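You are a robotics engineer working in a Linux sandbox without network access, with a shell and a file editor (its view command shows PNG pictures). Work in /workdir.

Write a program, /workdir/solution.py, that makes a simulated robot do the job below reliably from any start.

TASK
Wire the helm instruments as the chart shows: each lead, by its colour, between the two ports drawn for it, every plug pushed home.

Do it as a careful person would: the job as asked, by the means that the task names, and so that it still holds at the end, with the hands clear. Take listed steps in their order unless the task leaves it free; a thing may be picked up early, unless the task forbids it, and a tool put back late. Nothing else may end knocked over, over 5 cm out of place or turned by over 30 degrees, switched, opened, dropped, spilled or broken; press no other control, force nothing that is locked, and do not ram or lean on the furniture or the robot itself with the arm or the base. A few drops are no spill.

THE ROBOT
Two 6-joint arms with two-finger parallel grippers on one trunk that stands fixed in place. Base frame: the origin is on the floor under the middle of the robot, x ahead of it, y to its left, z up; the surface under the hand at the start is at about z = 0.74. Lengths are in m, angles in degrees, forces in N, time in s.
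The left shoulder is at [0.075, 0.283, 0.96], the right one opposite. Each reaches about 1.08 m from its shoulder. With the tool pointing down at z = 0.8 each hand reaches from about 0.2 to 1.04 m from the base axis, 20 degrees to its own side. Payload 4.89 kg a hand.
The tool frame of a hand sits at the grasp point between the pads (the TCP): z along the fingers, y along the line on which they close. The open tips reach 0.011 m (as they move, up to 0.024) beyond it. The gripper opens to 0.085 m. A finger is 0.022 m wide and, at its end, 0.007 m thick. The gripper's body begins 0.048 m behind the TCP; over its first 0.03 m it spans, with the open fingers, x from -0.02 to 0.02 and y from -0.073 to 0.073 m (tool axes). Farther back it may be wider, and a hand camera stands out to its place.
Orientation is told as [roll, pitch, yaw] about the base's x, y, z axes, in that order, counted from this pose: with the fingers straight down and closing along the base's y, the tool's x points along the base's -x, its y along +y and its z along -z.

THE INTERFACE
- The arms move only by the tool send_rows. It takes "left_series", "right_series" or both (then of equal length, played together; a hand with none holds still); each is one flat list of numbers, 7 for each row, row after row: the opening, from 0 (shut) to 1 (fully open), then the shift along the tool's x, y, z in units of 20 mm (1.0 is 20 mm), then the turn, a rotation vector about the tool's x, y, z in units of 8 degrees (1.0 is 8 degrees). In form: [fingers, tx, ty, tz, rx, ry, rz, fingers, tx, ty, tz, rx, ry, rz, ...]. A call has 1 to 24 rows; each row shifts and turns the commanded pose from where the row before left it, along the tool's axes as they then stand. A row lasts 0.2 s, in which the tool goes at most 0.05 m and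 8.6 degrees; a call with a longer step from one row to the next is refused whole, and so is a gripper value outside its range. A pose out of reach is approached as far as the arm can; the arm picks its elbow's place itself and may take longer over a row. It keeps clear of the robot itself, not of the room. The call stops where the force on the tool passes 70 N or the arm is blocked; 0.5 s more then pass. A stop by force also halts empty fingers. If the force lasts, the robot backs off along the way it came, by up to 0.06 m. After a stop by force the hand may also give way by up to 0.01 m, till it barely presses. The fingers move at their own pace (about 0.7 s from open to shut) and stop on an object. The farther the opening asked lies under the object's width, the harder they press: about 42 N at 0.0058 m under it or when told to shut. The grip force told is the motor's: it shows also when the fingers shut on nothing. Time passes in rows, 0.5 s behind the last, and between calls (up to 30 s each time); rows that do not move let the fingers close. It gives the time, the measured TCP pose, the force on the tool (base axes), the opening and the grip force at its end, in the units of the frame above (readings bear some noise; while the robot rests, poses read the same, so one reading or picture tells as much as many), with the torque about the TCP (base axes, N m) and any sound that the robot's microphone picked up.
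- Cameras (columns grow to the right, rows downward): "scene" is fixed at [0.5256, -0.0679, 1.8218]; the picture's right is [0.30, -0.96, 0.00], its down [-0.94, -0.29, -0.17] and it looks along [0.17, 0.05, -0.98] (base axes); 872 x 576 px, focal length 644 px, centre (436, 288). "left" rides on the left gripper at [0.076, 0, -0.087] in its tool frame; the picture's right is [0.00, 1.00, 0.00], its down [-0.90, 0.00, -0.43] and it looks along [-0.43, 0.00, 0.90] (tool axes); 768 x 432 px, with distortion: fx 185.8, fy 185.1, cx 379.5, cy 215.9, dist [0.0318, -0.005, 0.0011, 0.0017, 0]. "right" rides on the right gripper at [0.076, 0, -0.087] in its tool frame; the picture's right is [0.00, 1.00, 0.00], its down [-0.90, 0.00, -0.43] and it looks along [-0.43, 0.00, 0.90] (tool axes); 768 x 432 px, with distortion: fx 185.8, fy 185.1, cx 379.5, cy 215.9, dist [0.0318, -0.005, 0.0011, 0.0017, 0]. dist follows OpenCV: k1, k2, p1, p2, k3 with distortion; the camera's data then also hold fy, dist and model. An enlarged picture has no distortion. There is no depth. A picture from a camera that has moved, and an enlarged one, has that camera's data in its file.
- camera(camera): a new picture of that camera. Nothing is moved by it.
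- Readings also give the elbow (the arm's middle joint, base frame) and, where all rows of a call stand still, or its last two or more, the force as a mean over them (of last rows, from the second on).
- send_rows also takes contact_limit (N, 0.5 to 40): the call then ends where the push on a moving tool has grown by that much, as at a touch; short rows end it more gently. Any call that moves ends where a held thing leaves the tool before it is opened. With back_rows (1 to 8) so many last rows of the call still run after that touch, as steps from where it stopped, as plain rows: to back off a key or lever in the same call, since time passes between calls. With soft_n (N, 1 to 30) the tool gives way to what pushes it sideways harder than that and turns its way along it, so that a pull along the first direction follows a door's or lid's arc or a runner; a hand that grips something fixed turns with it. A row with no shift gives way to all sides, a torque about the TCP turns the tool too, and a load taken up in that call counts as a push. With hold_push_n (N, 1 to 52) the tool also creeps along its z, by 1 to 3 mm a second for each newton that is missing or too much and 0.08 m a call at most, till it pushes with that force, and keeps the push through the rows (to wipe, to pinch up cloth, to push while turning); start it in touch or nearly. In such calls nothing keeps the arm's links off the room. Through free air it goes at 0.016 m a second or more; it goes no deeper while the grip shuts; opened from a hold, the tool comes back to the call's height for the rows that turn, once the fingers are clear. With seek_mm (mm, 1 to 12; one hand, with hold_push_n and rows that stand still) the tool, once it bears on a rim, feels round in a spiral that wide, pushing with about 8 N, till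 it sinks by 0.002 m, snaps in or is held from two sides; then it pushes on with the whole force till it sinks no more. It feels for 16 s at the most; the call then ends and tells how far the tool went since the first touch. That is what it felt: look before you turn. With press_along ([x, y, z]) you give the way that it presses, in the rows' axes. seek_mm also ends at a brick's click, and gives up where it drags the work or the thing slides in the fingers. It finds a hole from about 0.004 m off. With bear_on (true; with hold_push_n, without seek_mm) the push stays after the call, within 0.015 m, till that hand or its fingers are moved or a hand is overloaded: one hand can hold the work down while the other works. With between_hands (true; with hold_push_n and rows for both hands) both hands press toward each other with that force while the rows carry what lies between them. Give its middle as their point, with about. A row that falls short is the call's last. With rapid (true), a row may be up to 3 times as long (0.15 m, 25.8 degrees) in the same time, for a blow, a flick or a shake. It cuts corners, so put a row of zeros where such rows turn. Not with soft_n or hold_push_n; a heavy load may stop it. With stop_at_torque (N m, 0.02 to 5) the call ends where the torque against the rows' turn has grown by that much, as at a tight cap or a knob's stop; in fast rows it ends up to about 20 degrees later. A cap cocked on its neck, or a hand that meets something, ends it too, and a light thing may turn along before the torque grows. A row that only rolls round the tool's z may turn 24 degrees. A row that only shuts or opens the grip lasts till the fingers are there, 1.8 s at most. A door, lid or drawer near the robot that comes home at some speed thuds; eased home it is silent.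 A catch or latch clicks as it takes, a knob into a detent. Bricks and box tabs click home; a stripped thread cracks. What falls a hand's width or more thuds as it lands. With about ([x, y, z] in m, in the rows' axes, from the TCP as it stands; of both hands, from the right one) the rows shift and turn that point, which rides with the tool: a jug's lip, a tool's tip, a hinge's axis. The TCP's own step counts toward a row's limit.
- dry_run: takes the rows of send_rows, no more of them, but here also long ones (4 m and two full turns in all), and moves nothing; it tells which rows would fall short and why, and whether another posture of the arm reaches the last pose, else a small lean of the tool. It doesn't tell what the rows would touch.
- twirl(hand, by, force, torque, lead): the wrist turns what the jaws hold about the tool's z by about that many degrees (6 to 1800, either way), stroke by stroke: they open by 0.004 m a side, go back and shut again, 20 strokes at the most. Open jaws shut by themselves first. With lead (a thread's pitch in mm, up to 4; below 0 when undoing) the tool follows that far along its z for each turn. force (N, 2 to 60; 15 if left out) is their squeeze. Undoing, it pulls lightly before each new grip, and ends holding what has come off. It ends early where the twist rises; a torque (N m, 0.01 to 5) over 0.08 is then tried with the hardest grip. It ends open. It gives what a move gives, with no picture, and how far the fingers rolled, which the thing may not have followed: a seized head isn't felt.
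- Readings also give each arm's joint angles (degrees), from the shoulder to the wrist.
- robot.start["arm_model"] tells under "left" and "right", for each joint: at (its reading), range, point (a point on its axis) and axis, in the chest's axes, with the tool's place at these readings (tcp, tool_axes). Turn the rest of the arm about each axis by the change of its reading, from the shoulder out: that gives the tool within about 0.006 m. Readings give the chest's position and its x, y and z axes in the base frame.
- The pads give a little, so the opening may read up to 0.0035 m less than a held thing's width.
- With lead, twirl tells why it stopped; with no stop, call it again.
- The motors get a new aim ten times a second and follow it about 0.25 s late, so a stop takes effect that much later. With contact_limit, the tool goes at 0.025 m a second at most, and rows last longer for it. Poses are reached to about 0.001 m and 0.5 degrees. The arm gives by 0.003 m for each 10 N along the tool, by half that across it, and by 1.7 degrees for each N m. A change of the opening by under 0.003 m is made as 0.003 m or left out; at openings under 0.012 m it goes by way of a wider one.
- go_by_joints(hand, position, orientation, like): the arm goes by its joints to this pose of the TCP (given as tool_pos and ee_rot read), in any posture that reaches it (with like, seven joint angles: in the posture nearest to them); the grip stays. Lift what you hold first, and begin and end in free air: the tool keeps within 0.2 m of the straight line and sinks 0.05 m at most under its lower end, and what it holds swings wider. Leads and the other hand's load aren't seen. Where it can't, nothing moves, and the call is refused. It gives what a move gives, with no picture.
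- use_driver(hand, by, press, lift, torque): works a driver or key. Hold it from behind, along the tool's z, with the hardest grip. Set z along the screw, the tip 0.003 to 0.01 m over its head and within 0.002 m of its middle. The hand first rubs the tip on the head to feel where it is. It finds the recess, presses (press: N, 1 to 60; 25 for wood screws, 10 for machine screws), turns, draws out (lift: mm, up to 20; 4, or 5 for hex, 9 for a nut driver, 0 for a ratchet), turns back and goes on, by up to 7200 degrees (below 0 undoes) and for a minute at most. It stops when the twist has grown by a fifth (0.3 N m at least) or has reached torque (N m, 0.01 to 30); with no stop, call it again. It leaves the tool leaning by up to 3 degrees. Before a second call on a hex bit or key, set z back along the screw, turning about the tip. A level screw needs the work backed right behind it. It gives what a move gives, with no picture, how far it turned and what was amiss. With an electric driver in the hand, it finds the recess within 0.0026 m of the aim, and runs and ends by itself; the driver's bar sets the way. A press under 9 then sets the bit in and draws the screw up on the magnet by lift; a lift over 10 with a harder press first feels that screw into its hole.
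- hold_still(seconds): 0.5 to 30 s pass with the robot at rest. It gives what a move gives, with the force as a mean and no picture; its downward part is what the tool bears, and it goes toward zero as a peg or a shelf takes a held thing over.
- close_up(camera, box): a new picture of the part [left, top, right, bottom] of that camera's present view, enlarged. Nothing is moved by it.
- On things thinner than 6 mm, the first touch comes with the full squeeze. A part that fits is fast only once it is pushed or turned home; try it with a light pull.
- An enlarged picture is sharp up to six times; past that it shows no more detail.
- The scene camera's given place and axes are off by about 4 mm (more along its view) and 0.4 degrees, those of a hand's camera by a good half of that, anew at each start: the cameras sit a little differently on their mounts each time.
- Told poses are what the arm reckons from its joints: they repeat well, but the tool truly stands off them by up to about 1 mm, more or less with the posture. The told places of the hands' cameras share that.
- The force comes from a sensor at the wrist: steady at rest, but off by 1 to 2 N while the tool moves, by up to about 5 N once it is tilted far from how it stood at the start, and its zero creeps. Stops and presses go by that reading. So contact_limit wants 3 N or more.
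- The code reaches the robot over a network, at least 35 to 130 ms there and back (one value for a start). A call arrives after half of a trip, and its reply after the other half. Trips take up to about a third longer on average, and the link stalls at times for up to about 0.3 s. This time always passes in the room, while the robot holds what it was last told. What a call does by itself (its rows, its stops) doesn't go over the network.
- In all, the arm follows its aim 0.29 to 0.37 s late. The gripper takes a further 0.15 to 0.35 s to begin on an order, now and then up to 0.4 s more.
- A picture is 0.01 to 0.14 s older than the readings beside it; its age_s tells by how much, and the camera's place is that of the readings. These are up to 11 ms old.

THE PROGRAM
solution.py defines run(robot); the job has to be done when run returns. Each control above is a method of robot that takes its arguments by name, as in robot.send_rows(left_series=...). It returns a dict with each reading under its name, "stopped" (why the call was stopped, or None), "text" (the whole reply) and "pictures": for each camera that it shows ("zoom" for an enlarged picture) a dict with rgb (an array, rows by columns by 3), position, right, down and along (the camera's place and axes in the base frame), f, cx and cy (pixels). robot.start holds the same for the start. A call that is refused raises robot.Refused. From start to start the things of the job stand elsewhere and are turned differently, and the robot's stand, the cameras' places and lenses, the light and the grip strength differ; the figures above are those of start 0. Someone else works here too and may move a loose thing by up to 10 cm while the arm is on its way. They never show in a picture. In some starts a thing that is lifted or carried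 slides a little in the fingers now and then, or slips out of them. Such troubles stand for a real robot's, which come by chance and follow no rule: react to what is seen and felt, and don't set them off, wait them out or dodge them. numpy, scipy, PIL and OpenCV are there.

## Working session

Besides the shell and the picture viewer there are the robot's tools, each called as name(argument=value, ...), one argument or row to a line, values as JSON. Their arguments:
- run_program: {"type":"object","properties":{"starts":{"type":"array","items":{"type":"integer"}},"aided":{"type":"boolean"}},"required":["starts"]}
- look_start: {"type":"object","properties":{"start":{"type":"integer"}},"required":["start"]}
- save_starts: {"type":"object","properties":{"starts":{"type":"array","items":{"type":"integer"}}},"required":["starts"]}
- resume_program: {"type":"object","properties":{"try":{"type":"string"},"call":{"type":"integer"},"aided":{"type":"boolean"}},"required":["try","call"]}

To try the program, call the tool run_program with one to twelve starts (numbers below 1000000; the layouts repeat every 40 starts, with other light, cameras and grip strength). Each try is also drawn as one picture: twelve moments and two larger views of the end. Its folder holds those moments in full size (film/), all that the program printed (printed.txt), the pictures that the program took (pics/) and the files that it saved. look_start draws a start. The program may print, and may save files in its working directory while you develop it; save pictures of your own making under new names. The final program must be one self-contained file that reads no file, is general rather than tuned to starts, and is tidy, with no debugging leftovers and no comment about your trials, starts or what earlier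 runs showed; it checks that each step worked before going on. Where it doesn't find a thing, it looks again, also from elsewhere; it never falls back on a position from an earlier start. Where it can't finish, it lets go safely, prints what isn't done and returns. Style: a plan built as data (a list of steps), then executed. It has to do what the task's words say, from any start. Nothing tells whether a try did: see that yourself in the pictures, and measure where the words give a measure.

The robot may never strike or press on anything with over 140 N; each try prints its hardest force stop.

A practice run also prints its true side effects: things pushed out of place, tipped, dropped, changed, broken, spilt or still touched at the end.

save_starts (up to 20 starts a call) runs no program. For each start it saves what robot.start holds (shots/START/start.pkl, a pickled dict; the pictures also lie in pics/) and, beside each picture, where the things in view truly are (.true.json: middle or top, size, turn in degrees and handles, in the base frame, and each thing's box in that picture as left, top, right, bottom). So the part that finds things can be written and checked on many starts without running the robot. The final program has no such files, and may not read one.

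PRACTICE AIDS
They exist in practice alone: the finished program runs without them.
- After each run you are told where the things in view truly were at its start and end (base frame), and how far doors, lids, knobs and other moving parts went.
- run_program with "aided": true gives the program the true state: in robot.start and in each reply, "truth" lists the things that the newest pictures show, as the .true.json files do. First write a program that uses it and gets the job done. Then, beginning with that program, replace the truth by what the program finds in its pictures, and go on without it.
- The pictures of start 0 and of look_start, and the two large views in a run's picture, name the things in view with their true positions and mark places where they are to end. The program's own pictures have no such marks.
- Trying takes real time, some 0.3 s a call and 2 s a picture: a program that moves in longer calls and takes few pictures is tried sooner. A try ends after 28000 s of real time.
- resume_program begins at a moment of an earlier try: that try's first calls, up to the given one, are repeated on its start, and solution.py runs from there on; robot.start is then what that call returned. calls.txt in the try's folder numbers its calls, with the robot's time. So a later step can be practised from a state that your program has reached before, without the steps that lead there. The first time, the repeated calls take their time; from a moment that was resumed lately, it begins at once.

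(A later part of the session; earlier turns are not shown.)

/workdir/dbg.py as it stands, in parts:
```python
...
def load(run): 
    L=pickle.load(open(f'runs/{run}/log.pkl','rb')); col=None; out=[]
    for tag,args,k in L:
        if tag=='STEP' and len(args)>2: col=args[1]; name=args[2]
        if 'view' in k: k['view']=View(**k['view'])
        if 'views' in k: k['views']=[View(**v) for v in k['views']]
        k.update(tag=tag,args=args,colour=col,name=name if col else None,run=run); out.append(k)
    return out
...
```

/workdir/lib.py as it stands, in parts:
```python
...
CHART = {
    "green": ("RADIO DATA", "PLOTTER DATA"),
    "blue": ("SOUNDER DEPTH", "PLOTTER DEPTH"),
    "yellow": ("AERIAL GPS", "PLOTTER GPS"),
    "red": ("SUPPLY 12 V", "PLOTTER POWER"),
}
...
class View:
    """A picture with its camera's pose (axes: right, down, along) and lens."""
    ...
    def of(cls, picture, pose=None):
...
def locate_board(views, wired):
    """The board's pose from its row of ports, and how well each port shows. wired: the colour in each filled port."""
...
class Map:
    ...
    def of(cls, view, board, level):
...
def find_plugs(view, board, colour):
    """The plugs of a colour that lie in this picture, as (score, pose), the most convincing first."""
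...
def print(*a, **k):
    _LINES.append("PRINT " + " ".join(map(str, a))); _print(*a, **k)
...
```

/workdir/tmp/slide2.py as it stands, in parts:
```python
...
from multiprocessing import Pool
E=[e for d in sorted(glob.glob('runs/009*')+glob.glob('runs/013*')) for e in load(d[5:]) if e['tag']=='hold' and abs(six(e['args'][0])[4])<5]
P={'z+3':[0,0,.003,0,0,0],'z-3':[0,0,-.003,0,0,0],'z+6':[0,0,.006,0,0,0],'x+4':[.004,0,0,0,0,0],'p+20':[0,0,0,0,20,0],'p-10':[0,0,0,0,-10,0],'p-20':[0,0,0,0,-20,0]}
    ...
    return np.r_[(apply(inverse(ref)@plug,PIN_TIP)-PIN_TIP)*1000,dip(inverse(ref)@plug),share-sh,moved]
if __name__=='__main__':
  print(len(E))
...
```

View /workdir/tmp/a.png

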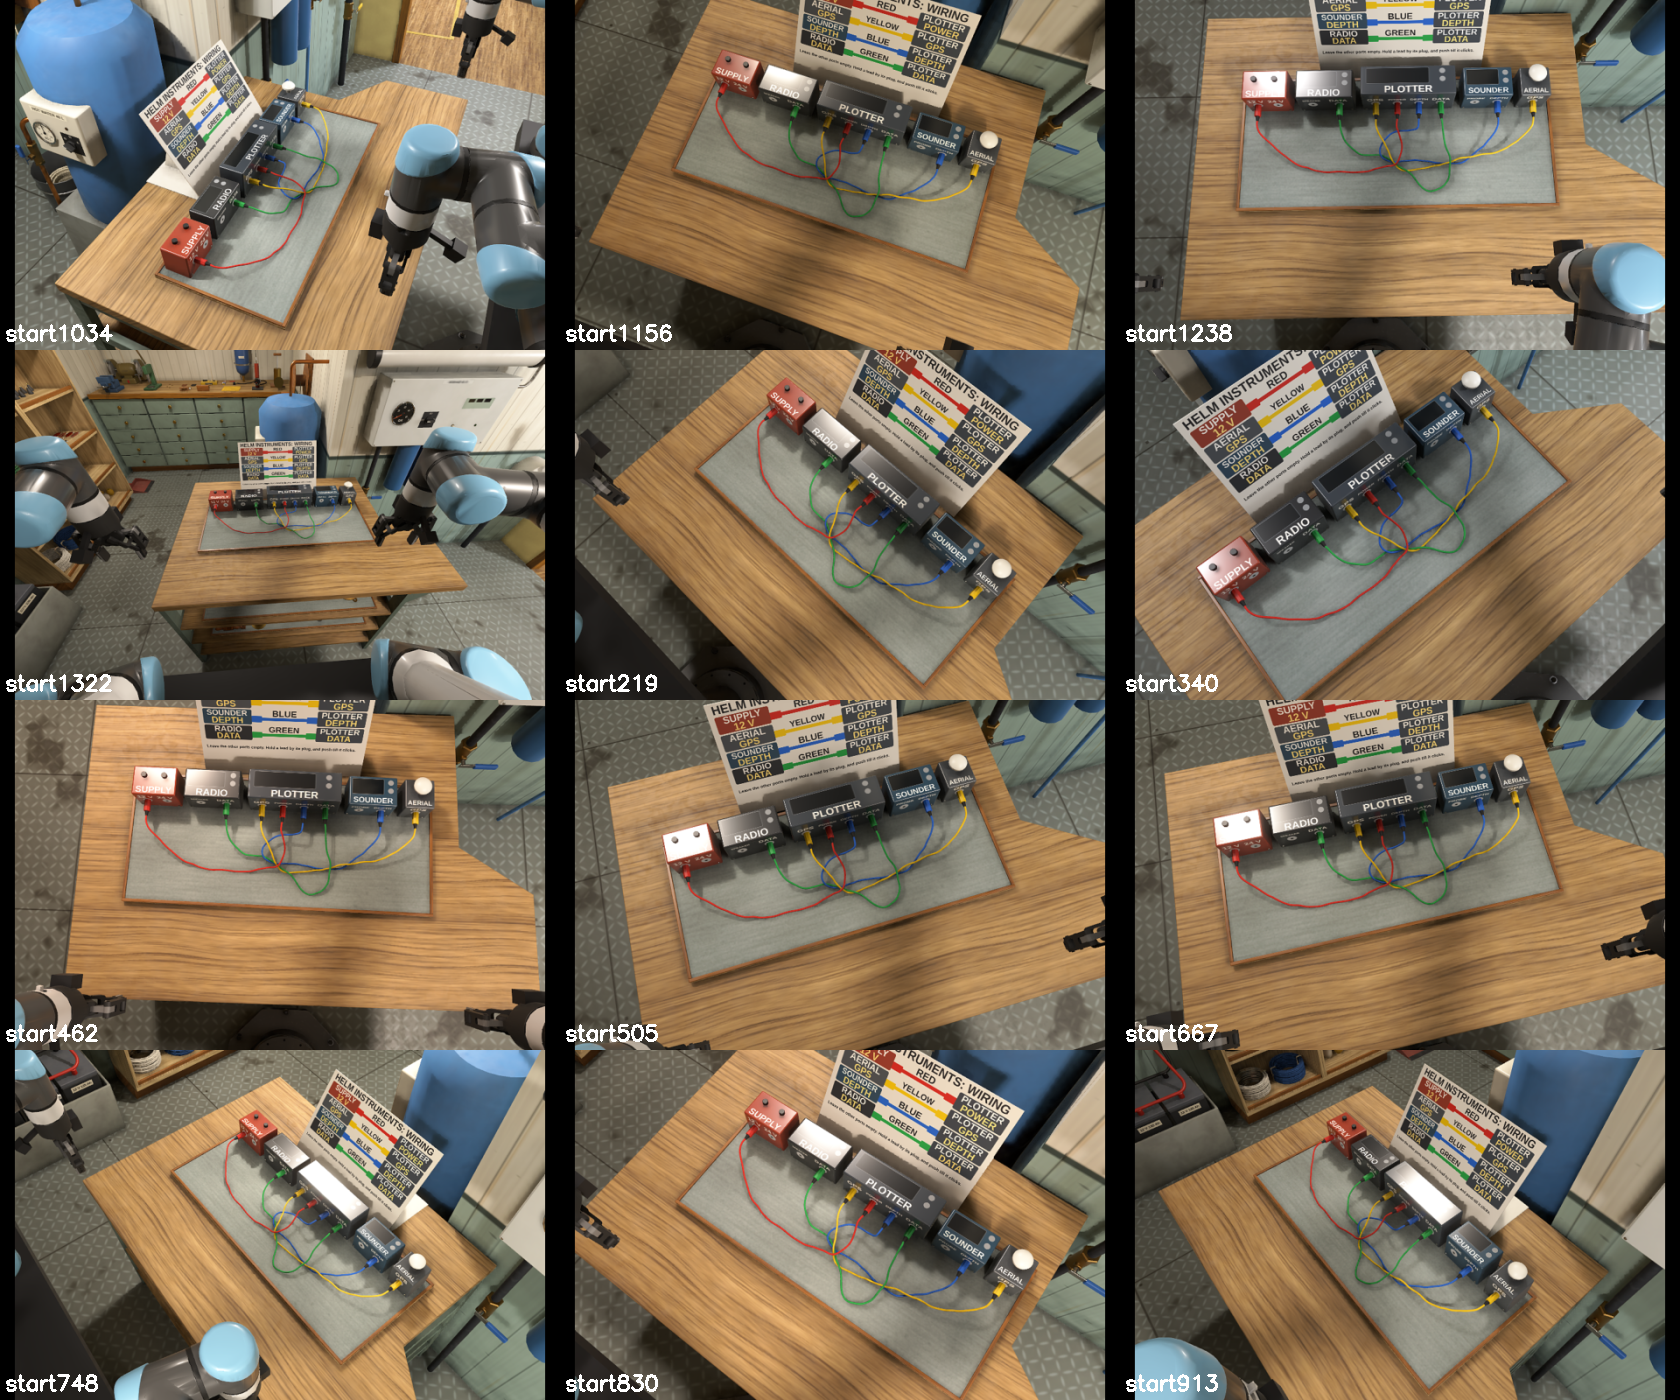

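View /workdir/tmp/b.png

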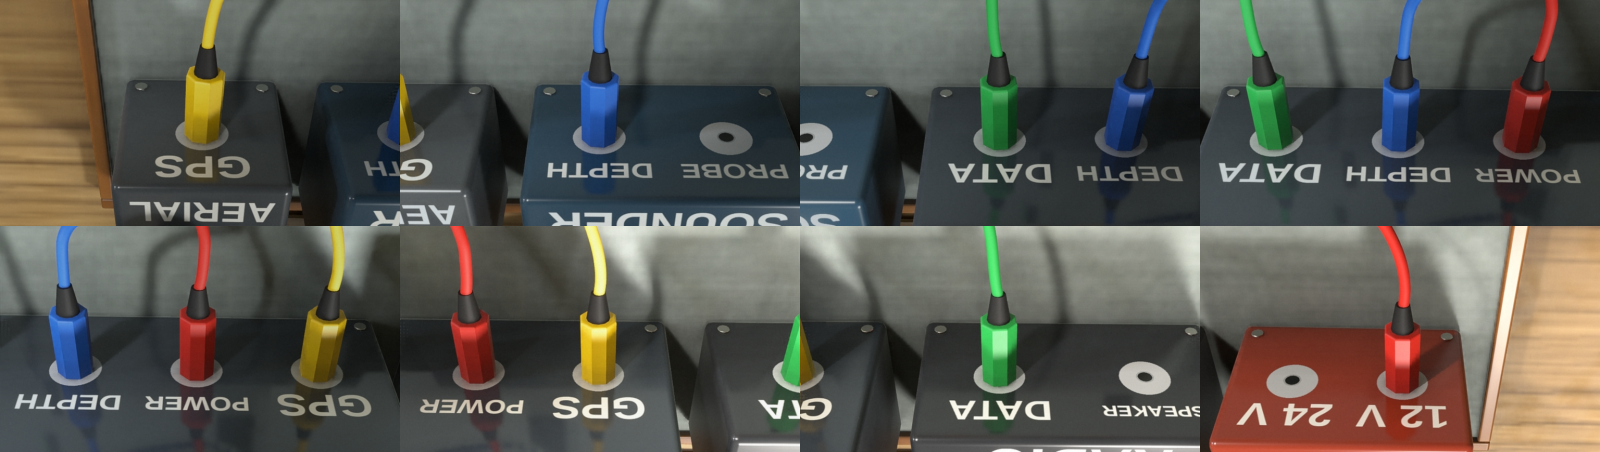

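run_program(
  starts=[20001,31403,47004,58005,66406,120007,250009,333610,480012,610014,777784,905032],
)

```text
start 20001: the program ran to its end; ended at 851 s after 393 calls; force stops 0; side effects: none; picture: runs/016_start20001/film.png
truly, at the start (base frame, m): red instrument lead middle [0.669, -0.032, 0.755]; red instrument plug middle [0.666, 0.253, 0.76], turned 2.0 degrees; red instrument plug middle [0.672, -0.316, 0.76], turned 2.0 degrees; yellow instrument lead middle [0.712, 0.059, 0.755]; yellow instrument plug middle [0.71, 0.343, 0.76], turned 2.0 degrees; yellow instrument plug middle [0.716, -0.226, 0.76], turned 2.0 degrees; blue instrument lead middle [0.758, -0.011, 0.755]; blue instrument plug middle [0.756, 0.274, 0.76], turned 2.0 degrees; blue instrument plug middle [0.762, -0.295, 0.76], turned 2.0 degrees; green instrument lead middle [0.803, 0.079, 0.755]; green instrument plug middle [0.8, 0.364, 0.76], turned 2.0 degrees; green instrument plug middle [0.806, -0.205, 0.76], turned 2.0 degrees
truly, at the end (base frame, m): red instrument lead middle [0.766, 0.179, 0.77]; red instrument plug middle [0.877, 0.375, 0.797], turned -93.0 degrees; red instrument plug middle [0.88, 0.027, 0.797], turned 85.0 degrees; yellow instrument lead middle [0.773, -0.116, 0.772]; yellow instrument plug middle [0.879, 0.081, 0.797], turned -70.0 degrees; yellow instrument plug middle [0.883, -0.312, 0.797], turned -92.0 degrees; blue instrument lead middle [0.788, -0.058, 0.771]; blue instrument plug middle [0.88, -0.026, 0.797], turned -139.0 degrees; blue instrument plug middle [0.882, -0.223, 0.797], turned -100.0 degrees; green instrument lead middle [0.76, 0.008, 0.767]; green instrument plug middle [0.878, 0.172, 0.797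], turned -78.0 degrees; green instrument plug middle [0.88, -0.081, 0.796], turned 109.0 degrees
truly, parts that move: watermaker seacock turns from 0 (shut) to 90 (open) degrees: -0 at the start, -0 to -0 on the way, -0 at the end
Trouble: no loose yellow plug is to be seen where a hand can take it.
Trouble: the fingers did not close on the yellow plug alone.
Trouble: the yellow plug had to be laid down for a better hold.
Trouble: the yellow plug is not where it seemed to be.
All leads are wired.

start 31403: the program ran to its end; ended at 769 s after 343 calls; force stops 0; side effects: none; picture: runs/016_start31403/film.png
truly, at the start (base frame, m): red instrument lead middle [0.569, -0.006, 0.755]; red instrument plug middle [0.568, 0.279, 0.76], turned 1.0 degrees; red instrument plug middle [0.57, -0.29, 0.76], turned 1.0 degrees; yellow instrument lead middle [0.613, 0.084, 0.755]; yellow instrument plug middle [0.613, 0.369, 0.76], turned 1.0 degrees; yellow instrument plug middle [0.615, -0.2, 0.76], turned 1.0 degrees; blue instrument lead middle [0.658, 0.014, 0.755]; blue instrument plug middle [0.658, 0.299, 0.76], turned 1.0 degrees; blue instrument plug middle [0.66, -0.27, 0.76], turned 1.0 degrees; green instrument lead middle [0.704, 0.104, 0.755]; green instrument plug middle [0.703, 0.389, 0.76], turned 1.0 degrees; green instrument plug middle [0.705, -0.18, 0.76], turned 1.0 degrees; helm instrument board middle [0.709, 0.054, 0.803], turned -90.0 degrees
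truly, at the end (base frame, m): red instrument lead middle [0.669, 0.203, 0.771]; red instrument plug middle [0.78, 0.399, 0.798], turned -128.0 degrees; red instrument plug middle [0.78, 0.051, 0.797], turned 17.0 degrees; yellow instrument lead middle [0.676, -0.077, 0.772]; yellow instrument plug middle [0.78, 0.105, 0.797], turned -80.0 degrees; yellow instrument plug middle [0.78, -0.287, 0.797], turned -95.0 degrees; blue instrument lead middle [0.686, -0.034, 0.77]; blue instrument plug middle [0.78, -0.002, 0.797], turned -141.0 degrees; blue instrument plug middle [0.78, -0.199, 0.796], turned -101.0 degrees; green instrument lead middle [0.66, 0.032, 0.771]; green instrument plug middle [0.78, 0.196, 0.796], turned -73.0 degrees; green instrument plug middle [0.78, -0.057, 0.797], turned 102.0 degrees
truly, parts that move: watermaker seacock turns from 0 (shut) to 90 (open) degrees: -0 at the start, -0 to -0 on the way, -0 at the end
All leads are wired.

start 47004: the program ran to its end; ended at 709 s after 342 calls; force stops 0; side effects: none; picture: runs/016_start47004/film.png
truly, at the start (base frame, m): red instrument lead middle [0.63, -0.06, 0.755]; red instrument plug middle [0.629, 0.224, 0.76], turned 1.0 degrees; red instrument plug middle [0.63, -0.345, 0.76], turned 1.0 degrees; yellow instrument lead middle [0.674, 0.03, 0.755]; yellow instrument plug middle [0.675, 0.314, 0.76], turned 1.0 degrees; yellow instrument plug middle [0.676, -0.255, 0.76], turned 1.0 degrees; blue instrument lead middle [0.719, -0.04, 0.755]; blue instrument plug middle [0.719, 0.244, 0.76], turned 1.0 degrees; blue instrument plug middle [0.72, -0.325, 0.76], turned 1.0 degrees; green instrument lead middle [0.765, 0.05, 0.755]; green instrument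 plug middle [0.765, 0.334, 0.76], turned 2.0 degrees; green instrument plug middle [0.766, -0.235, 0.76], turned 1.0 degrees
truly, at the end (base frame, m): red instrument lead middle [0.73, 0.149, 0.771]; red instrument plug middle [0.841, 0.345, 0.797], turned -128.0 degrees; red instrument plug middle [0.841, -0.003, 0.797], turned -94.0 degrees; yellow instrument lead middle [0.738, -0.132, 0.771]; yellow instrument plug middle [0.841, 0.05, 0.797], turned -80.0 degrees; yellow instrument plug middle [0.841, -0.342, 0.797], turned -93.0 degrees; blue instrument lead middle [0.749, -0.088, 0.77]; blue instrument plug middle [0.841, -0.057, 0.797], turned -100.0 degrees; blue instrument plug middle [0.841, -0.253, 0.797], turned -102.0 degrees; green instrument lead middle [0.722, -0.021, 0.771]; green instrument plug middle [0.841, 0.141, 0.797], turned -69.0 degrees; green instrument plug middle [0.841, -0.112, 0.797], turned 99.0 degrees
truly, parts that move: watermaker seacock turns from 0 (shut) to 90 (open) degrees: -0 at the start, -0 to -0 on the way, -0 at the end
All leads are wired.

start 58005: the program ran to its end; ended at 771 s after 371 calls; force stops 0; side effects: none; picture: runs/016_start58005/film.png
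truly, at the start (base frame, m): red instrument lead middle [0.672, -0.134, 0.755]; red instrument plug middle [0.668, 0.15, 0.76], turned 2.0 degrees; red instrument plug middle [0.677, -0.419, 0.76], turned 2.0 degrees; yellow instrument lead middle [0.715, -0.043, 0.755]; yellow instrument plug middle [0.712, 0.241, 0.76], turned 2.0 degrees; yellow instrument plug middle [0.72, -0.328, 0.76], turned 2.0 degrees; blue instrument lead middle [0.761, -0.113, 0.755]; blue instrument plug middle [0.758, 0.171, 0.76], turned 2.0 degrees; blue instrument plug middle [0.766, -0.397, 0.76], turned 2.0 degrees; green instrument lead middle [0.806, -0.022, 0.755]; green instrument plug middle [0.802, 0.262, 0.76], turned 2.0 degrees; green instrument plug middle [0.81, -0.307, 0.76], turned 2.0 degrees; helm instrument board middle [0.812, -0.072, 0.803], turned -89.0 degrees
truly, at the end (base frame, m): red instrument lead middle [0.769, 0.077, 0.771]; red instrument plug middle [0.878, 0.273, 0.797], turned -123.0 degrees; red instrument plug middle [0.883, -0.075, 0.797], turned -77.0 degrees; yellow instrument lead middle [0.782, -0.204, 0.772]; yellow instrument plug middle [0.882, -0.021, 0.797], turned -44.0 degrees; yellow instrument plug middle [0.888, -0.413, 0.797], turned -93.0 degrees; blue instrument lead middle [0.791, -0.161, 0.77]; blue instrument plug middle [0.884, -0.128, 0.797], turned -113.0 degrees; blue instrument plug middle [0.887, -0.324, 0.796], turned -105.0 degrees; green instrument lead middle [0.764, -0.095, 0.771]; green instrument plug middle [0.881, 0.07, 0.797], turned -67.0 degrees; green instrument plug middle [0.885, -0.183, 0.797], turned 100.0 degrees
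truly, parts that move: watermaker seacock turns from 0 (shut) to 90 (open) degrees: -0 at the start, -0 to -0 on the way, -0 at the end
Trouble: the blue plug is not home in SOUNDER DEPTH.
All leads are wired.

start 66406: the program ran to its end; ended at 716 s after 345 calls; force stops 0; side effects: none; picture: runs/016_start66406/film.png
truly, at the start (base frame, m): red instrument lead middle [0.667, -0.112, 0.755]; red instrument plug middle [0.661, 0.173, 0.76], turned 2.0 degrees; red instrument plug middle [0.672, -0.396, 0.76], turned 2.0 degrees; yellow instrument lead middle [0.71, -0.021, 0.755]; yellow instrument plug middle [0.705, 0.264, 0.76], turned 2.0 degrees; yellow instrument plug middle [0.716, -0.305, 0.76], turned 2.0 degrees; blue instrument lead middle [0.756, -0.09, 0.755]; blue instrument plug middle [0.751, 0.194, 0.76], turned 2.0 degrees; blue instrument plug middle [0.762, -0.375, 0.76], turned 2.0 degrees; green instrument lead middle [0.8, 0.001, 0.755]; green instrument plug middle [0.795, 0.285, 0.76], turned 2.0 degrees; green instrument plug middle [0.805, -0.284, 0.76], turned 2.0 degrees
truly, at the end (base frame, m): red instrument lead middle [0.763, 0.099, 0.771]; red instrument plug middle [0.871, 0.296, 0.797], turned -98.0 degrees; red instrument plug middle [0.877, -0.051, 0.797], turned -89.0 degrees; yellow instrument lead middle [0.776, -0.181, 0.772]; yellow instrument plug middle [0.876, 0.002, 0.797], turned -77.0 degrees; yellow instrument plug middle [0.883, -0.39, 0.797], turned -93.0 degrees; blue instrument lead middle [0.786, -0.138, 0.77]; blue instrument plug middle [0.878, -0.105, 0.797], turned -110.0 degrees; blue instrument plug middle [0.881, -0.301, 0.797], turned -105.0 degrees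; green instrument lead middle [0.758, -0.071, 0.77]; green instrument plug middle [0.874, 0.093, 0.797], turned -73.0 degrees; green instrument plug middle [0.879, -0.16, 0.797], turned 103.0 degrees
truly, parts that move: watermaker seacock turns from 0 (shut) to 90 (open) degrees: -0 at the start, -0 to -0 on the way, -0 at the end
All leads are wired.

start 120007: the program ran to its end; ended at 704 s after 346 calls; force stops 0; side effects: none; picture: runs/016_start120007/film.png
truly, at the start (base frame, m): red instrument lead middle [0.508, 0.025, 0.755]; red instrument plug middle [0.509, 0.309, 0.76], turned 1.0 degrees; red instrument plug middle [0.508, -0.26, 0.76], turned 1.0 degrees; yellow instrument lead middle [0.553, 0.115, 0.755]; yellow instrument plug middle [0.555, 0.399, 0.76], turned 1.0 degrees; yellow instrument plug middle [0.553, -0.17, 0.76], turned 1.0 degrees; blue instrument lead middle [0.598, 0.044, 0.755]; blue instrument plug middle [0.599, 0.329, 0.76], turned 1.0 degrees; blue instrument plug middle [0.598, -0.24, 0.76], turned 1.0 degrees; green instrument lead middle [0.644, 0.134, 0.755]; green instrument plug middle [0.645, 0.418, 0.76], turned 1.0 degrees; green instrument plug middle [0.643, -0.151, 0.76], turned 1.0 degrees; helm instrument board middle [0.649, 0.084, 0.803], turned -90.0 degrees
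truly, at the end (base frame, m): red instrument lead middle [0.609, 0.233, 0.771]; red instrument plug middle [0.721, 0.428, 0.797], turned -115.0 degrees; red instrument plug middle [0.72, 0.081, 0.797], turned 69.0 degrees; yellow instrument lead middle [0.615, -0.048, 0.771]; yellow instrument plug middle [0.72, 0.134, 0.797], turned -40.0 degrees; yellow instrument plug middle [0.718, -0.258, 0.797], turned -93.0 degrees; blue instrument lead middle [0.625, -0.003, 0.77]; blue instrument plug middle [0.72, 0.027, 0.797], turned -166.0 degrees; blue instrument plug middle [0.719, -0.169, 0.797], turned -95.0 degrees; green instrument lead middle [0.6, 0.061, 0.771]; green instrument plug middle [0.72, 0.225, 0.797], turned -67.0 degrees; green instrument plug middle [0.719, -0.028, 0.797], turned 101.0 degrees
truly, parts that move: watermaker seacock turns from 0 (shut) to 90 (open) degrees: -0 at the start, -0 to -0 on the way, -0 at the end
All leads are wired.

start 250009: the program ran to its end; ended at 692 s after 334 calls; force stops 0; side effects: none; picture: runs/016_start250009/film.png
truly, at the start (base frame, m): red instrument lead middle [0.518, -0.11, 0.755]; red instrument plug middle [0.514, 0.174, 0.76], turned 2.0 degrees; red instrument plug middle [0.521, -0.395, 0.76], turned 2.0 degrees; yellow instrument lead middle [0.561, -0.02, 0.755]; yellow instrument plug middle [0.559, 0.265, 0.76], turned 2.0 degrees; yellow instrument plug middle [0.565, -0.304, 0.76], turned 2.0 degrees; blue instrument lead middle [0.607, -0.09, 0.755]; blue instrument plug middle [0.604, 0.195, 0.76], turned 2.0 degrees; blue instrument plug middle [0.611, -0.374, 0.76], turned 2.0 degrees; green instrument lead middle [0.651, 0.001, 0.755];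 green instrument plug middle [0.649, 0.286, 0.76], turned 2.0 degrees; green instrument plug middle [0.655, -0.283, 0.76], turned 2.0 degrees; helm instrument board middle [0.657, -0.049, 0.803], turned -89.0 degrees
truly, at the end (base frame, m): red instrument lead middle [0.615, 0.099, 0.771]; red instrument plug middle [0.725, 0.296, 0.798], turned -123.0 degrees; red instrument plug middle [0.728, -0.051, 0.797], turned -71.0 degrees; yellow instrument lead middle [0.623, -0.181, 0.77]; yellow instrument plug middle [0.728, 0.002, 0.797], turned -36.0 degrees; yellow instrument plug middle [0.731, -0.39, 0.797], turned -95.0 degrees; blue instrument lead middle [0.637, -0.139, 0.77]; blue instrument plug middle [0.729, -0.105, 0.797], turned -95.0 degrees; blue instrument plug middle [0.73, -0.302, 0.797], turned -146.0 degrees; green instrument lead middle [0.609, -0.072, 0.771]; green instrument plug middle [0.727, 0.093, 0.797], turned -73.0 degrees; green instrument plug middle [0.729, -0.16, 0.797], turned 103.0 degrees
truly, parts that move: watermaker seacock turns from 0 (shut) to 90 (open) degrees: -0 at the start, -0 to -0 on the way, -0 at the end
All leads are wired.

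start 333610: the program ran to its end; ended at 753 s after 337 calls; force stops 0; side effects: none; picture: runs/016_start333610/film.png
truly, at the start (base frame, m): red instrument lead middle [0.666, -0.074, 0.755]; red instrument plug middle [0.665, 0.21, 0.76], turned 1.0 degrees; red instrument plug middle [0.667, -0.359, 0.76], turned 1.0 degrees; yellow instrument lead middle [0.71, 0.016, 0.755]; yellow instrument plug middle [0.709, 0.3, 0.76], turned 1.0 degrees; yellow instrument plug middle [0.711, -0.269, 0.76], turned 1.0 degrees; blue instrument lead middle [0.755, -0.055, 0.755]; blue instrument plug middle [0.754, 0.23, 0.76], turned 1.0 degrees; blue instrument plug middle [0.757, -0.339, 0.76], turned 1.0 degrees; green instrument lead middle [0.8, 0.036, 0.755]; green instrument plug middle [0.799, 0.32, 0.76], turned 2.0 degrees; green instrument plug middle [0.801, -0.249, 0.76], turned 1.0 degrees
truly, at the end (base frame, m): red instrument lead middle [0.765, 0.135, 0.771]; red instrument plug middle [0.876, 0.331, 0.797], turned -111.0 degrees; red instrument plug middle [0.877, -0.017, 0.797], turned -75.0 degrees; yellow instrument lead middle [0.774, -0.145, 0.772]; yellow instrument plug middle [0.877, 0.037, 0.797], turned -40.0 degrees; yellow instrument plug middle [0.877, -0.356, 0.797], turned -95.0 degrees; blue instrument lead middle [0.784, -0.103, 0.77]; blue instrument plug middle [0.877, -0.071, 0.797], turned -106.0 degrees; blue instrument plug middle [0.877, -0.267, 0.797], turned -106.0 degrees; green instrument lead middle [0.757, -0.036, 0.771]; green instrument plug middle [0.876, 0.128, 0.796], turned -62.0 degrees; green instrument plug middle [0.877, -0.126, 0.797], turned 100.0 degrees
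truly, parts that move: watermaker seacock turns from 0 (shut) to 90 (open) degrees: -0 at the start, -0 to -0 on the way, -0 at the end
All leads are wired.

start 480012: the program ran to its end; ended at 728 s after 343 calls; force stops 0; side effects: none; picture: runs/016_start480012/film.png
truly, at the start (base frame, m): red instrument lead middle [0.621, -0.127, 0.755]; red instrument plug middle [0.617, 0.157, 0.76], turned 2.0 degrees; red instrument plug middle [0.625, -0.412, 0.76], turned 2.0 degrees; yellow instrument lead middle [0.664, -0.036, 0.755]; yellow instrument plug middle [0.661, 0.248, 0.76], turned 2.0 degrees; yellow instrument plug middle [0.669, -0.321, 0.76], turned 2.0 degrees; blue instrument lead middle [0.71, -0.107, 0.755]; blue instrument plug middle [0.707, 0.178, 0.76], turned 2.0 degrees; blue instrument plug middle [0.715, -0.391, 0.76], turned 2.0 degrees; green instrument lead middle [0.755, -0.016, 0.755]; green instrument plug middle [0.751, 0.269, 0.76], turned 2.0 degrees; green instrument plug middle [0.759, -0.3, 0.76], turned 2.0 degrees; helm instrument board middle [0.761, -0.066, 0.803], turned -89.0 degrees
truly, at the end (base frame, m): red instrument lead middle [0.718, 0.083, 0.771]; red instrument plug middle [0.828, 0.28, 0.797], turned -100.0 degrees; red instrument plug middle [0.832, -0.068, 0.797], turned -56.0 degrees; yellow instrument lead middle [0.73, -0.198, 0.771]; yellow instrument plug middle [0.831, -0.014, 0.797], turned -55.0 degrees; yellow instrument plug middle [0.835, -0.406, 0.797], turned -94.0 degrees; blue instrument lead middle [0.74, -0.154, 0.77]; blue instrument plug middle [0.832, -0.122, 0.797], turned 178.0 degrees; blue instrument plug middle [0.835, -0.318, 0.797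], turned -99.0 degrees; green instrument lead middle [0.712, -0.089, 0.771]; green instrument plug middle [0.83, 0.077, 0.797], turned -71.0 degrees; green instrument plug middle [0.833, -0.176, 0.797], turned 100.0 degrees
truly, parts that move: watermaker seacock turns from 0 (shut) to 90 (open) degrees: -0 at the start, -0 to -0 on the way, -0 at the end
All leads are wired.

start 610014: the program ran to its end; ended at 755 s after 338 calls; force stops 0; side effects: none; picture: runs/016_start610014/film.png
truly, at the start (base frame, m): red instrument lead middle [0.613, 0.003, 0.755]; red instrument plug middle [0.611, 0.287, 0.76], turned 2.0 degrees; red instrument plug middle [0.616, -0.282, 0.76], turned 2.0 degrees; yellow instrument lead middle [0.657, 0.093, 0.755]; yellow instrument plug middle [0.655, 0.377, 0.76], turned 2.0 degrees; yellow instrument plug middle [0.66, -0.192, 0.76], turned 2.0 degrees; blue instrument lead middle [0.702, 0.023, 0.755]; blue instrument plug middle [0.7, 0.308, 0.76], turned 1.0 degrees; blue instrument plug middle [0.705, -0.261, 0.76], turned 2.0 degrees; green instrument lead middle [0.747, 0.113, 0.755]; green instrument plug middle [0.745, 0.398, 0.76], turned 2.0 degrees; green instrument plug middle [0.75, -0.171, 0.76], turned 1.0 degrees
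truly, at the end (base frame, m): red instrument lead middle [0.712, 0.212, 0.771]; red instrument plug middle [0.821, 0.409, 0.797], turned -108.0 degrees; red instrument plug middle [0.824, 0.061, 0.797], turned -93.0 degrees; yellow instrument lead middle [0.721, -0.067, 0.772]; yellow instrument plug middle [0.823, 0.115, 0.797], turned -65.0 degrees; yellow instrument plug middle [0.827, -0.278, 0.797], turned -93.0 degrees; blue instrument lead middle [0.73, -0.024, 0.77]; blue instrument plug middle [0.824, 0.008, 0.797], turned 178.0 degrees; blue instrument plug middle [0.826, -0.189, 0.797], turned -95.0 degrees; green instrument lead middle [0.704, 0.041, 0.771]; green instrument plug middle [0.823, 0.206, 0.797], turned -72.0 degrees; green instrument plug middle [0.825, -0.047, 0.797], turned 101.0 degrees
truly, parts that move: watermaker seacock turns from 0 (shut) to 90 (open) degrees: -0 at the start, -0 to -0 on the way, -0 at the end
All leads are wired.

start 777784: the program ran to its end; ended at 760 s after 334 calls; force stops 0; side effects: none; picture: runs/016_start777784/film.png
truly, at the start (base frame, m): red instrument lead middle [0.662, 0.028, 0.755]; red instrument plug middle [0.659, 0.312, 0.76], turned 2.0 degrees; red instrument plug middle [0.665, -0.257, 0.76], turned 2.0 degrees; yellow instrument lead middle [0.706, 0.119, 0.755]; yellow instrument plug middle [0.704, 0.403, 0.76], turned 2.0 degrees; yellow instrument plug middle [0.709, -0.166, 0.76], turned 2.0 degrees; blue instrument lead middle [0.751, 0.048, 0.755]; blue instrument plug middle [0.749, 0.333, 0.76], turned 2.0 degrees; blue instrument plug middle [0.755, -0.236, 0.76], turned 2.0 degrees; green instrument lead middle [0.796, 0.139, 0.755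]; green instrument plug middle [0.794, 0.424, 0.76], turned 2.0 degrees; green instrument plug middle [0.799, -0.145, 0.76], turned 2.0 degrees
truly, at the end (base frame, m): red instrument lead middle [0.76, 0.238, 0.771]; red instrument plug middle [0.87, 0.435, 0.797], turned -110.0 degrees; red instrument plug middle [0.873, 0.087, 0.797], turned -56.0 degrees; yellow instrument lead middle [0.771, -0.042, 0.77]; yellow instrument plug middle [0.872, 0.14, 0.797], turned -76.0 degrees; yellow instrument plug middle [0.876, -0.252, 0.797], turned -94.0 degrees; blue instrument lead middle [0.781, 0.0, 0.772]; blue instrument plug middle [0.873, 0.033, 0.797], turned -119.0 degrees; blue instrument plug middle [0.875, -0.163, 0.797], turned -143.0 degrees; green instrument lead middle [0.753, 0.068, 0.771]; green instrument plug middle [0.872, 0.231, 0.797], turned -72.0 degrees; green instrument plug middle [0.874, -0.022, 0.797], turned 102.0 degrees
truly, parts that move: watermaker seacock turns from 0 (shut) to 90 (open) degrees: -0 at the start, -0 to -0 on the way, -0 at the end
All leads are wired.

start 905032: the program ran to its end; ended at 711 s after 347 calls; force stops 0; side effects: none; picture: runs/016_start905032/film.png
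truly, at the start (base frame, m): red instrument lead middle [0.573, -0.15, 0.755]; red instrument plug middle [0.566, 0.134, 0.76], turned 2.0 degrees; red instrument plug middle [0.579, -0.435, 0.76], turned 2.0 degrees; yellow instrument lead middle [0.615, -0.059, 0.755]; yellow instrument plug middle [0.609, 0.225, 0.76], turned 2.0 degrees; yellow instrument plug middle [0.622, -0.344, 0.76], turned 2.0 degrees; blue instrument lead middle [0.662, -0.129, 0.755]; blue instrument plug middle [0.656, 0.156, 0.76], turned 2.0 degrees; blue instrument plug middle [0.669, -0.413, 0.76], turned 2.0 degrees; green instrument lead middle [0.705, -0.038, 0.755]; green instrument plug middle [0.699, 0.247, 0.76], turned 3.0 degrees; green instrument plug middle [0.712, -0.322, 0.76], turned 2.0 degrees; helm instrument board middle [0.711, -0.087, 0.803], turned -89.0 degrees
truly, at the end (base frame, m): red instrument lead middle [0.668, 0.06, 0.771]; red instrument plug middle [0.775, 0.258, 0.797], turned -118.0 degrees; red instrument plug middle [0.782, -0.089, 0.797], turned -61.0 degrees; yellow instrument lead middle [0.681, -0.22, 0.771]; yellow instrument plug middle [0.781, -0.036, 0.797], turned -69.0 degrees; yellow instrument plug middle [0.79, -0.428, 0.797], turned -94.0 degrees; blue instrument lead middle [0.693, -0.177, 0.77]; blue instrument plug middle [0.784, -0.143, 0.797], turned -100.0 degrees; blue instrument plug middle [0.788, -0.339, 0.796], turned -166.0 degrees; green instrument lead middle [0.664, -0.111, 0.771]; green instrument plug middle [0.78, 0.055, 0.797], turned -75.0 degrees; green instrument plug middle [0.785, -0.198, 0.797], turned 102.0 degrees
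truly, parts that move: watermaker seacock turns from 0 (shut) to 90 (open) degrees: -0 at the start, -0 to -0 on the way, -0 at the end
All leads are wired.
```

```bash
cd /workdir && d=runs/016_start20001; ls $d/pics/*.png | xargs -n1 basename | tr '\n' ' '; ls $d/film; cat $d/printed.txt
```

```text
000_left.png 000_right.png 000_scene.png 002_zoom.png 003_zoom.png 006_left.png 007_right.png 014_zoom.png 026_left.png 027_right.png 035_zoom.png 047_zoom.png 052_left.png 053_right.png 060_zoom.png 073_right.png 074_left.png 082_zoom.png 097_zoom.png 102_left.png 103_right.png 109_zoom.png 123_right.png 124_left.png 131_zoom.png 146_zoom.png 150_left.png 151_right.png 157_zoom.png 168_left.png 169_right.png 175_zoom.png 187_zoom.png 192_left.png 193_right.png 195_left.png 196_right.png 202_zoom.png 211_left.png 212_right.png 218_zoom.png 225_right.png 235_left.png 236_right.png 242_zoom.png 254_right.png 255_left.png 262_zoom.png 276_zoom.png 281_left.png 282_right.png 287_zoom.png 290_left.png 291_right.png 297_zoom.png 308_left.png 309_right.png 315_zoom.png 327_zoom.png 331_left.png 332_right.png 338_zoom.png 350_left.png 351_right.png 357_zoom.png 371_zoom.png 375_left.png 376_right.png 381_zoom.png 392_right.png 393_left.png 399_zoom.png 401_zoom.png 416_zoom.png 421_zoom.png 424_zoom.png 427_zoom.png 430_zoom.png 434_zoom.png 437_zoom.png 440_zoom.png 443_zoom.png 00_0s.png
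01_43s.png
02_69s.png
03_111s.png
04_148s.png
05_209s.png
06_265s.png
07_372s.png
08_465s.png
09_645s.png
10_756s.png
11_851s.png
Trouble: no loose yellow plug is to be seen where a hand can take it.
Trouble: the fingers did not close on the yellow plug alone.
Trouble: the yellow plug had to be laid down for a better hold.
Trouble: the yellow plug is not where it seemed to be.
All leads are wired.
```

```bash
cd /workdir && python3 - <<'E'
import cv2,numpy as np
fs='150_left 192_left 195_left 202_zoom 211_left 218_zoom 242_zoom 281_left 287_zoom'.split()
ims=[]
for f in fs:
    im=cv2.resize(cv2.imread(f'runs/016_start20001/pics/{f}.png'),(600,338),interpolation=cv2.INTER_AREA); cv2.putText(im,f,(5,25),0,0.8,(255,255,255),2); ims.append(im)
cv2.imwrite('tmp/a.png',np.vstack([np.hstack(ims[i:i+3]) for i in range(0,9,3)]))
E
```

```text
(no output)
```

View /workdir/tmp/a.png

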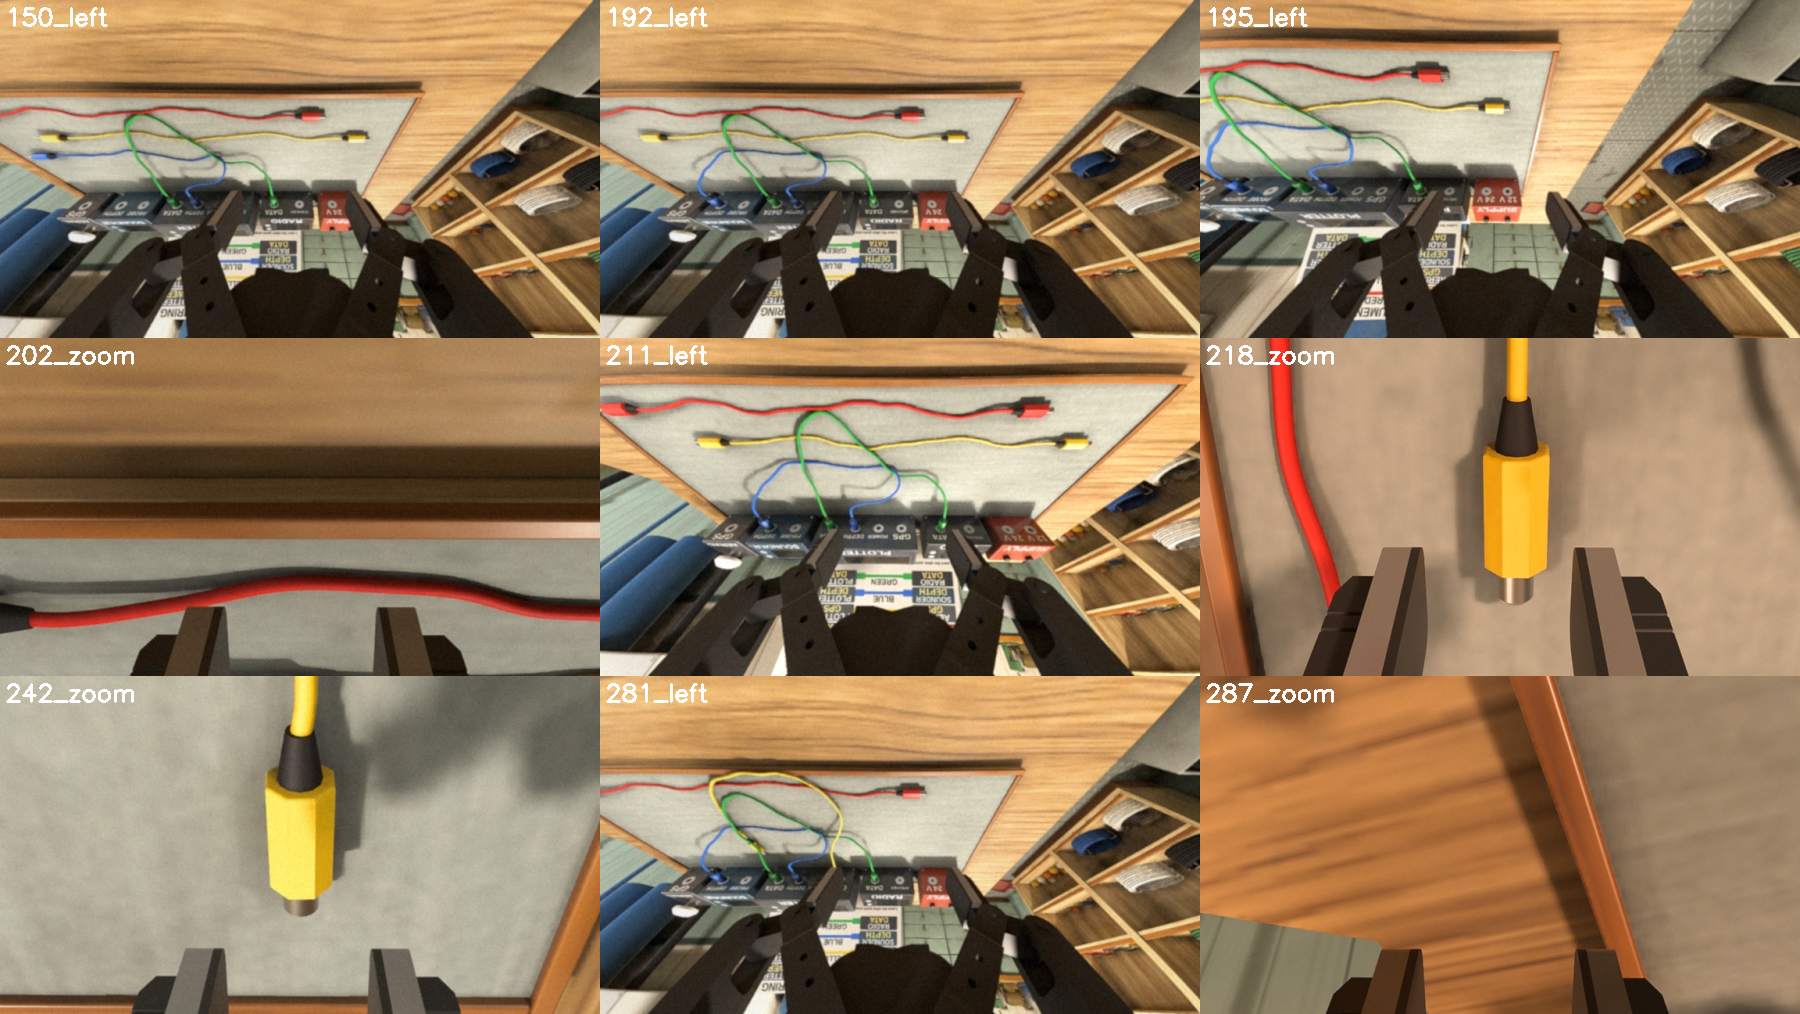

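```bash
cd /workdir && cat > tmp/bench.py <<'E'
import sys; sys.path.insert(0,'.')
from dbg import *
import glob,json,os,pickle
def pic(f):
    j=json.load(open(f[:-4]+'.json')); j['rgb']=cv2.imread(f)[...,::-1].copy(); return View.of(j)
def truth(s):
    out={c:[] for c in CHART}
    for cam in ('scene','left','right'):
        d=json.load(open(f'shots/{s%40}/pics/000_{cam}.true.json')); t=d if isinstance(d,list) else d.get('things',d)
        for x in t:
            if x['name'].endswith('plug'):
                c=x['name'].split()[0]
                if all(np.linalg.norm(np.subtract(x['centre'],p))>0.01 for p in out[c]): out[c].append(x['centre'])
    return out
if __name__=='__main__':
    B=[]
    for d in sorted(glob.glob('runs/009*')+glob.glob('runs/01[1-356]*')):
        s=int(d.split('start')[1]); fs=[f for f in sorted(glob.glob(d+'/pics/*.png')) if not os.path.basename(f).startswith('000') and 'zoom' not in f][:2]
        vs=[pic(f) for f in fs]; board,sc=locate_board(vs,{})
        B.append((d[5:],fs,board,truth(s)))
    pickle.dump(B,open('tmp/bench.pkl','wb')); print(len(B))
E
python3 tmp/bench.py; cat runs/016_start20001/pics/192_left.json | head -c 400; echo; python3 - <<'E'
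import cv2,numpy as np
for f,pts in (('192_left',[(457,175),(66,175),(400,60),(400,108),(420,200)]),('195_left',[(377,135)]),('202_zoom',[(400,170),(400,60)]),('242_zoom',[(385,200)])):
    im=cv2.imread(f'/workdir/runs/016_start20001/pics/{f}.png')[...,::-1]
    for x,y in pts: print(f,(x,y),im[y-1:y+2,x-2:x+3].reshape(-1,3).mean(0).round())
E
```

```text
52
{"position": [0.5507, 0.2269, 1.0003], "right": [-0.0065, 1.0, 0.0007], "down": [0.6983, 0.004, 0.7158], "along": [0.7158, 0.0052, -0.6983], "f": 185.8, "cx": 379.5, "cy": 215.9, "fy": 185.1, "dist": [0.0318, -0.005, 0.0011, 0.0017, 0], "model": "radial", "age_s": 0.05}
192_left (457, 175) [227. 183.  45.]
192_left (66, 175) [238. 223. 126.]
192_left (400, 60) [219. 167. 110.]
192_left (400, 108) [92. 68. 47.]
192_left (420, 200) [221. 215. 193.]
195_left (377, 135) [222. 174.  34.]
202_zoom (400, 170) [55. 38. 20.]
202_zoom (400, 60) [167. 125.  80.]
242_zoom (385, 200) [251. 231.  97.]
```

```bash
cd /workdir && cat > tmp/bench2.py <<'E'
import sys; sys.path.insert(0,'.'); sys.path.insert(0,'tmp')
from bench import *
from multiprocessing import Pool
import lib
B=pickle.load(open('tmp/bench.pkl','rb'))
def f(a):
    (name,fs,board,T),col=a
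    found=[x for f in fs for x in lib.find_plugs(pic(f),board,col)]
    tr=[max([s for s,p in found if np.linalg.norm(p[:2,3]-np.array(t[:2]))<0.018],default=0) for t in T[col]]
    fa=max([s for s,p in found if all(np.linalg.norm(p[:2,3]-np.array(t[:2]))>0.03 for t in T[col])],default=0)
    return name,len(tr),round(min(tr,default=9),2),round(fa,2)
if __name__=='__main__':
    with Pool(2) as pool:
        for col in sys.argv[1:]:
            r=pool.map(f,[(b,col) for b in B])
            print(col,'true',np.percentile([x[2] for x in r],[0,10,50]).round(2),'false',np.percentile([x[3] for x in r],[50,90,100]).round(2))
            print('   ',[(x[0][4:],x[2],x[3]) for x in sorted(r,key=lambda x:x[2]-x[3])[:6]],flush=True)
E
time OMP_NUM_THREADS=1 python3 tmp/bench2.py yellow green blue red; python3 - <<'E'
import cv2,numpy as np
im=cv2.imread('/workdir/runs/016_start20001/pics/192_left.png')[...,::-1]
np.set_printoptions(linewidth=250)
for c in range(3): print(im[166:183:2,440:474:3,c])
E
```

```text
yellow true [0.   0.07 0.86] false [0.   0.43 0.49]
    [('start7', 0, np.float64(0.49)), ('start17', 0, 0), ('start35', 0, 0), ('start35', 0, 0), ('start830', 0, 0), ('start31403', 0, 0)]
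green true [0.54 0.57 0.61] false [0. 0. 0.]
    [('start6', np.float64(0.54), 0), ('start4', np.float64(0.56), 0), ('start777784', np.float64(0.56), 0), ('start5', np.float64(0.57), 0), ('start35', np.float64(0.57), 0), ('start748', np.float64(0.57), 0)]
blue true [0.58 0.61 0.66] false [0.   0.   0.55]
    [('start37', np.float64(0.67), np.float64(0.55)), ('start58005', np.float64(0.64), np.float64(0.39)), ('start6', np.float64(0.58), 0), ('start17', np.float64(0.6), 0), ('start71', np.float64(0.6), 0), ('start1', np.float64(0.61), 0)]
red true [0.76 0.8  0.9 ] false [0.   0.   0.48]
    [('start3', np.float64(0.93), np.float64(0.48)), ('start24', np.float64(0.93), np.float64(0.38)), ('start120007', np.float64(1.06), np.float64(0.45)), ('start20001', np.float64(0.76), 0), ('start6', np.float64(0.78), 0), ('start10', np.float64(0.79), 0)]
[[199 171 132 127 127 125 130 122 166 193 195 198]
 [155 107  88  81  80  77  83  81  97 121 154 200]
 [ 87  80  83  80  93  85  89  90  90  79 135 200]
 [ 76  84 136 122 126 132 134 129 127  90 138 201]
 [ 60  67 185 206 215 217 217 211 214 155 121 194]
 [ 51  56 203 229 232 229 229 235 234 162  94 169]
 [101  95 225 248 249 251 251 245 250 217 189 200]
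 [188 165 248 251 250 248 251 249 251 205 202 204]
 [210 207 227 225 227 227 222 225 229 200 200 203]]
[[194 168 129 121 122 119 124 118 161 187 190 197]
 [151 102  83  76  73  74  77  76  94 118 150 199]
 [ 85  76  73  75  82  72  73  78  79  76 131 194]
 [ 75  73 111  94  99 102 100  98 100  78 134 199]
 [ 55  56 147 164 168 175 172 167 170 129 115 188]
 [ 47  44 164 186 188 187 189 194 189 135  83 166]
 [ 93  79 202 231 228 235 233 227 232 198 176 190]
 [182 151 236 251 246 245 247 246 245 196 195 198]
 [206 197 221 222 225 224 220 219 225 192 194 201]]
[[174 149 112 108 107 104 110 103 144 167 167 175]
 [136  89  70  65  61  60  63  65  79 105 134 178]
 [ 73  62  51  50  58  49  49  53  54  63 118 172]
 [ 64  50  47  25  25  24  29  27  32  50 119 177]
 [ 47  25  40  34  35  37  35  33  43  72  98 168]
 [ 38  23  61  63  59  57  58  60  62  69  67 144]
 [ 82  57 134 173 167 168 165 159 161 156 160 173]
 [165 111 187 221 215 214 219 212 209 169 173 177]
 [183 161 178 187 190 191 187 187 195 171 173 177]]
real	1m7.091s
user	2m1.479s
sys	0m2.881s
```

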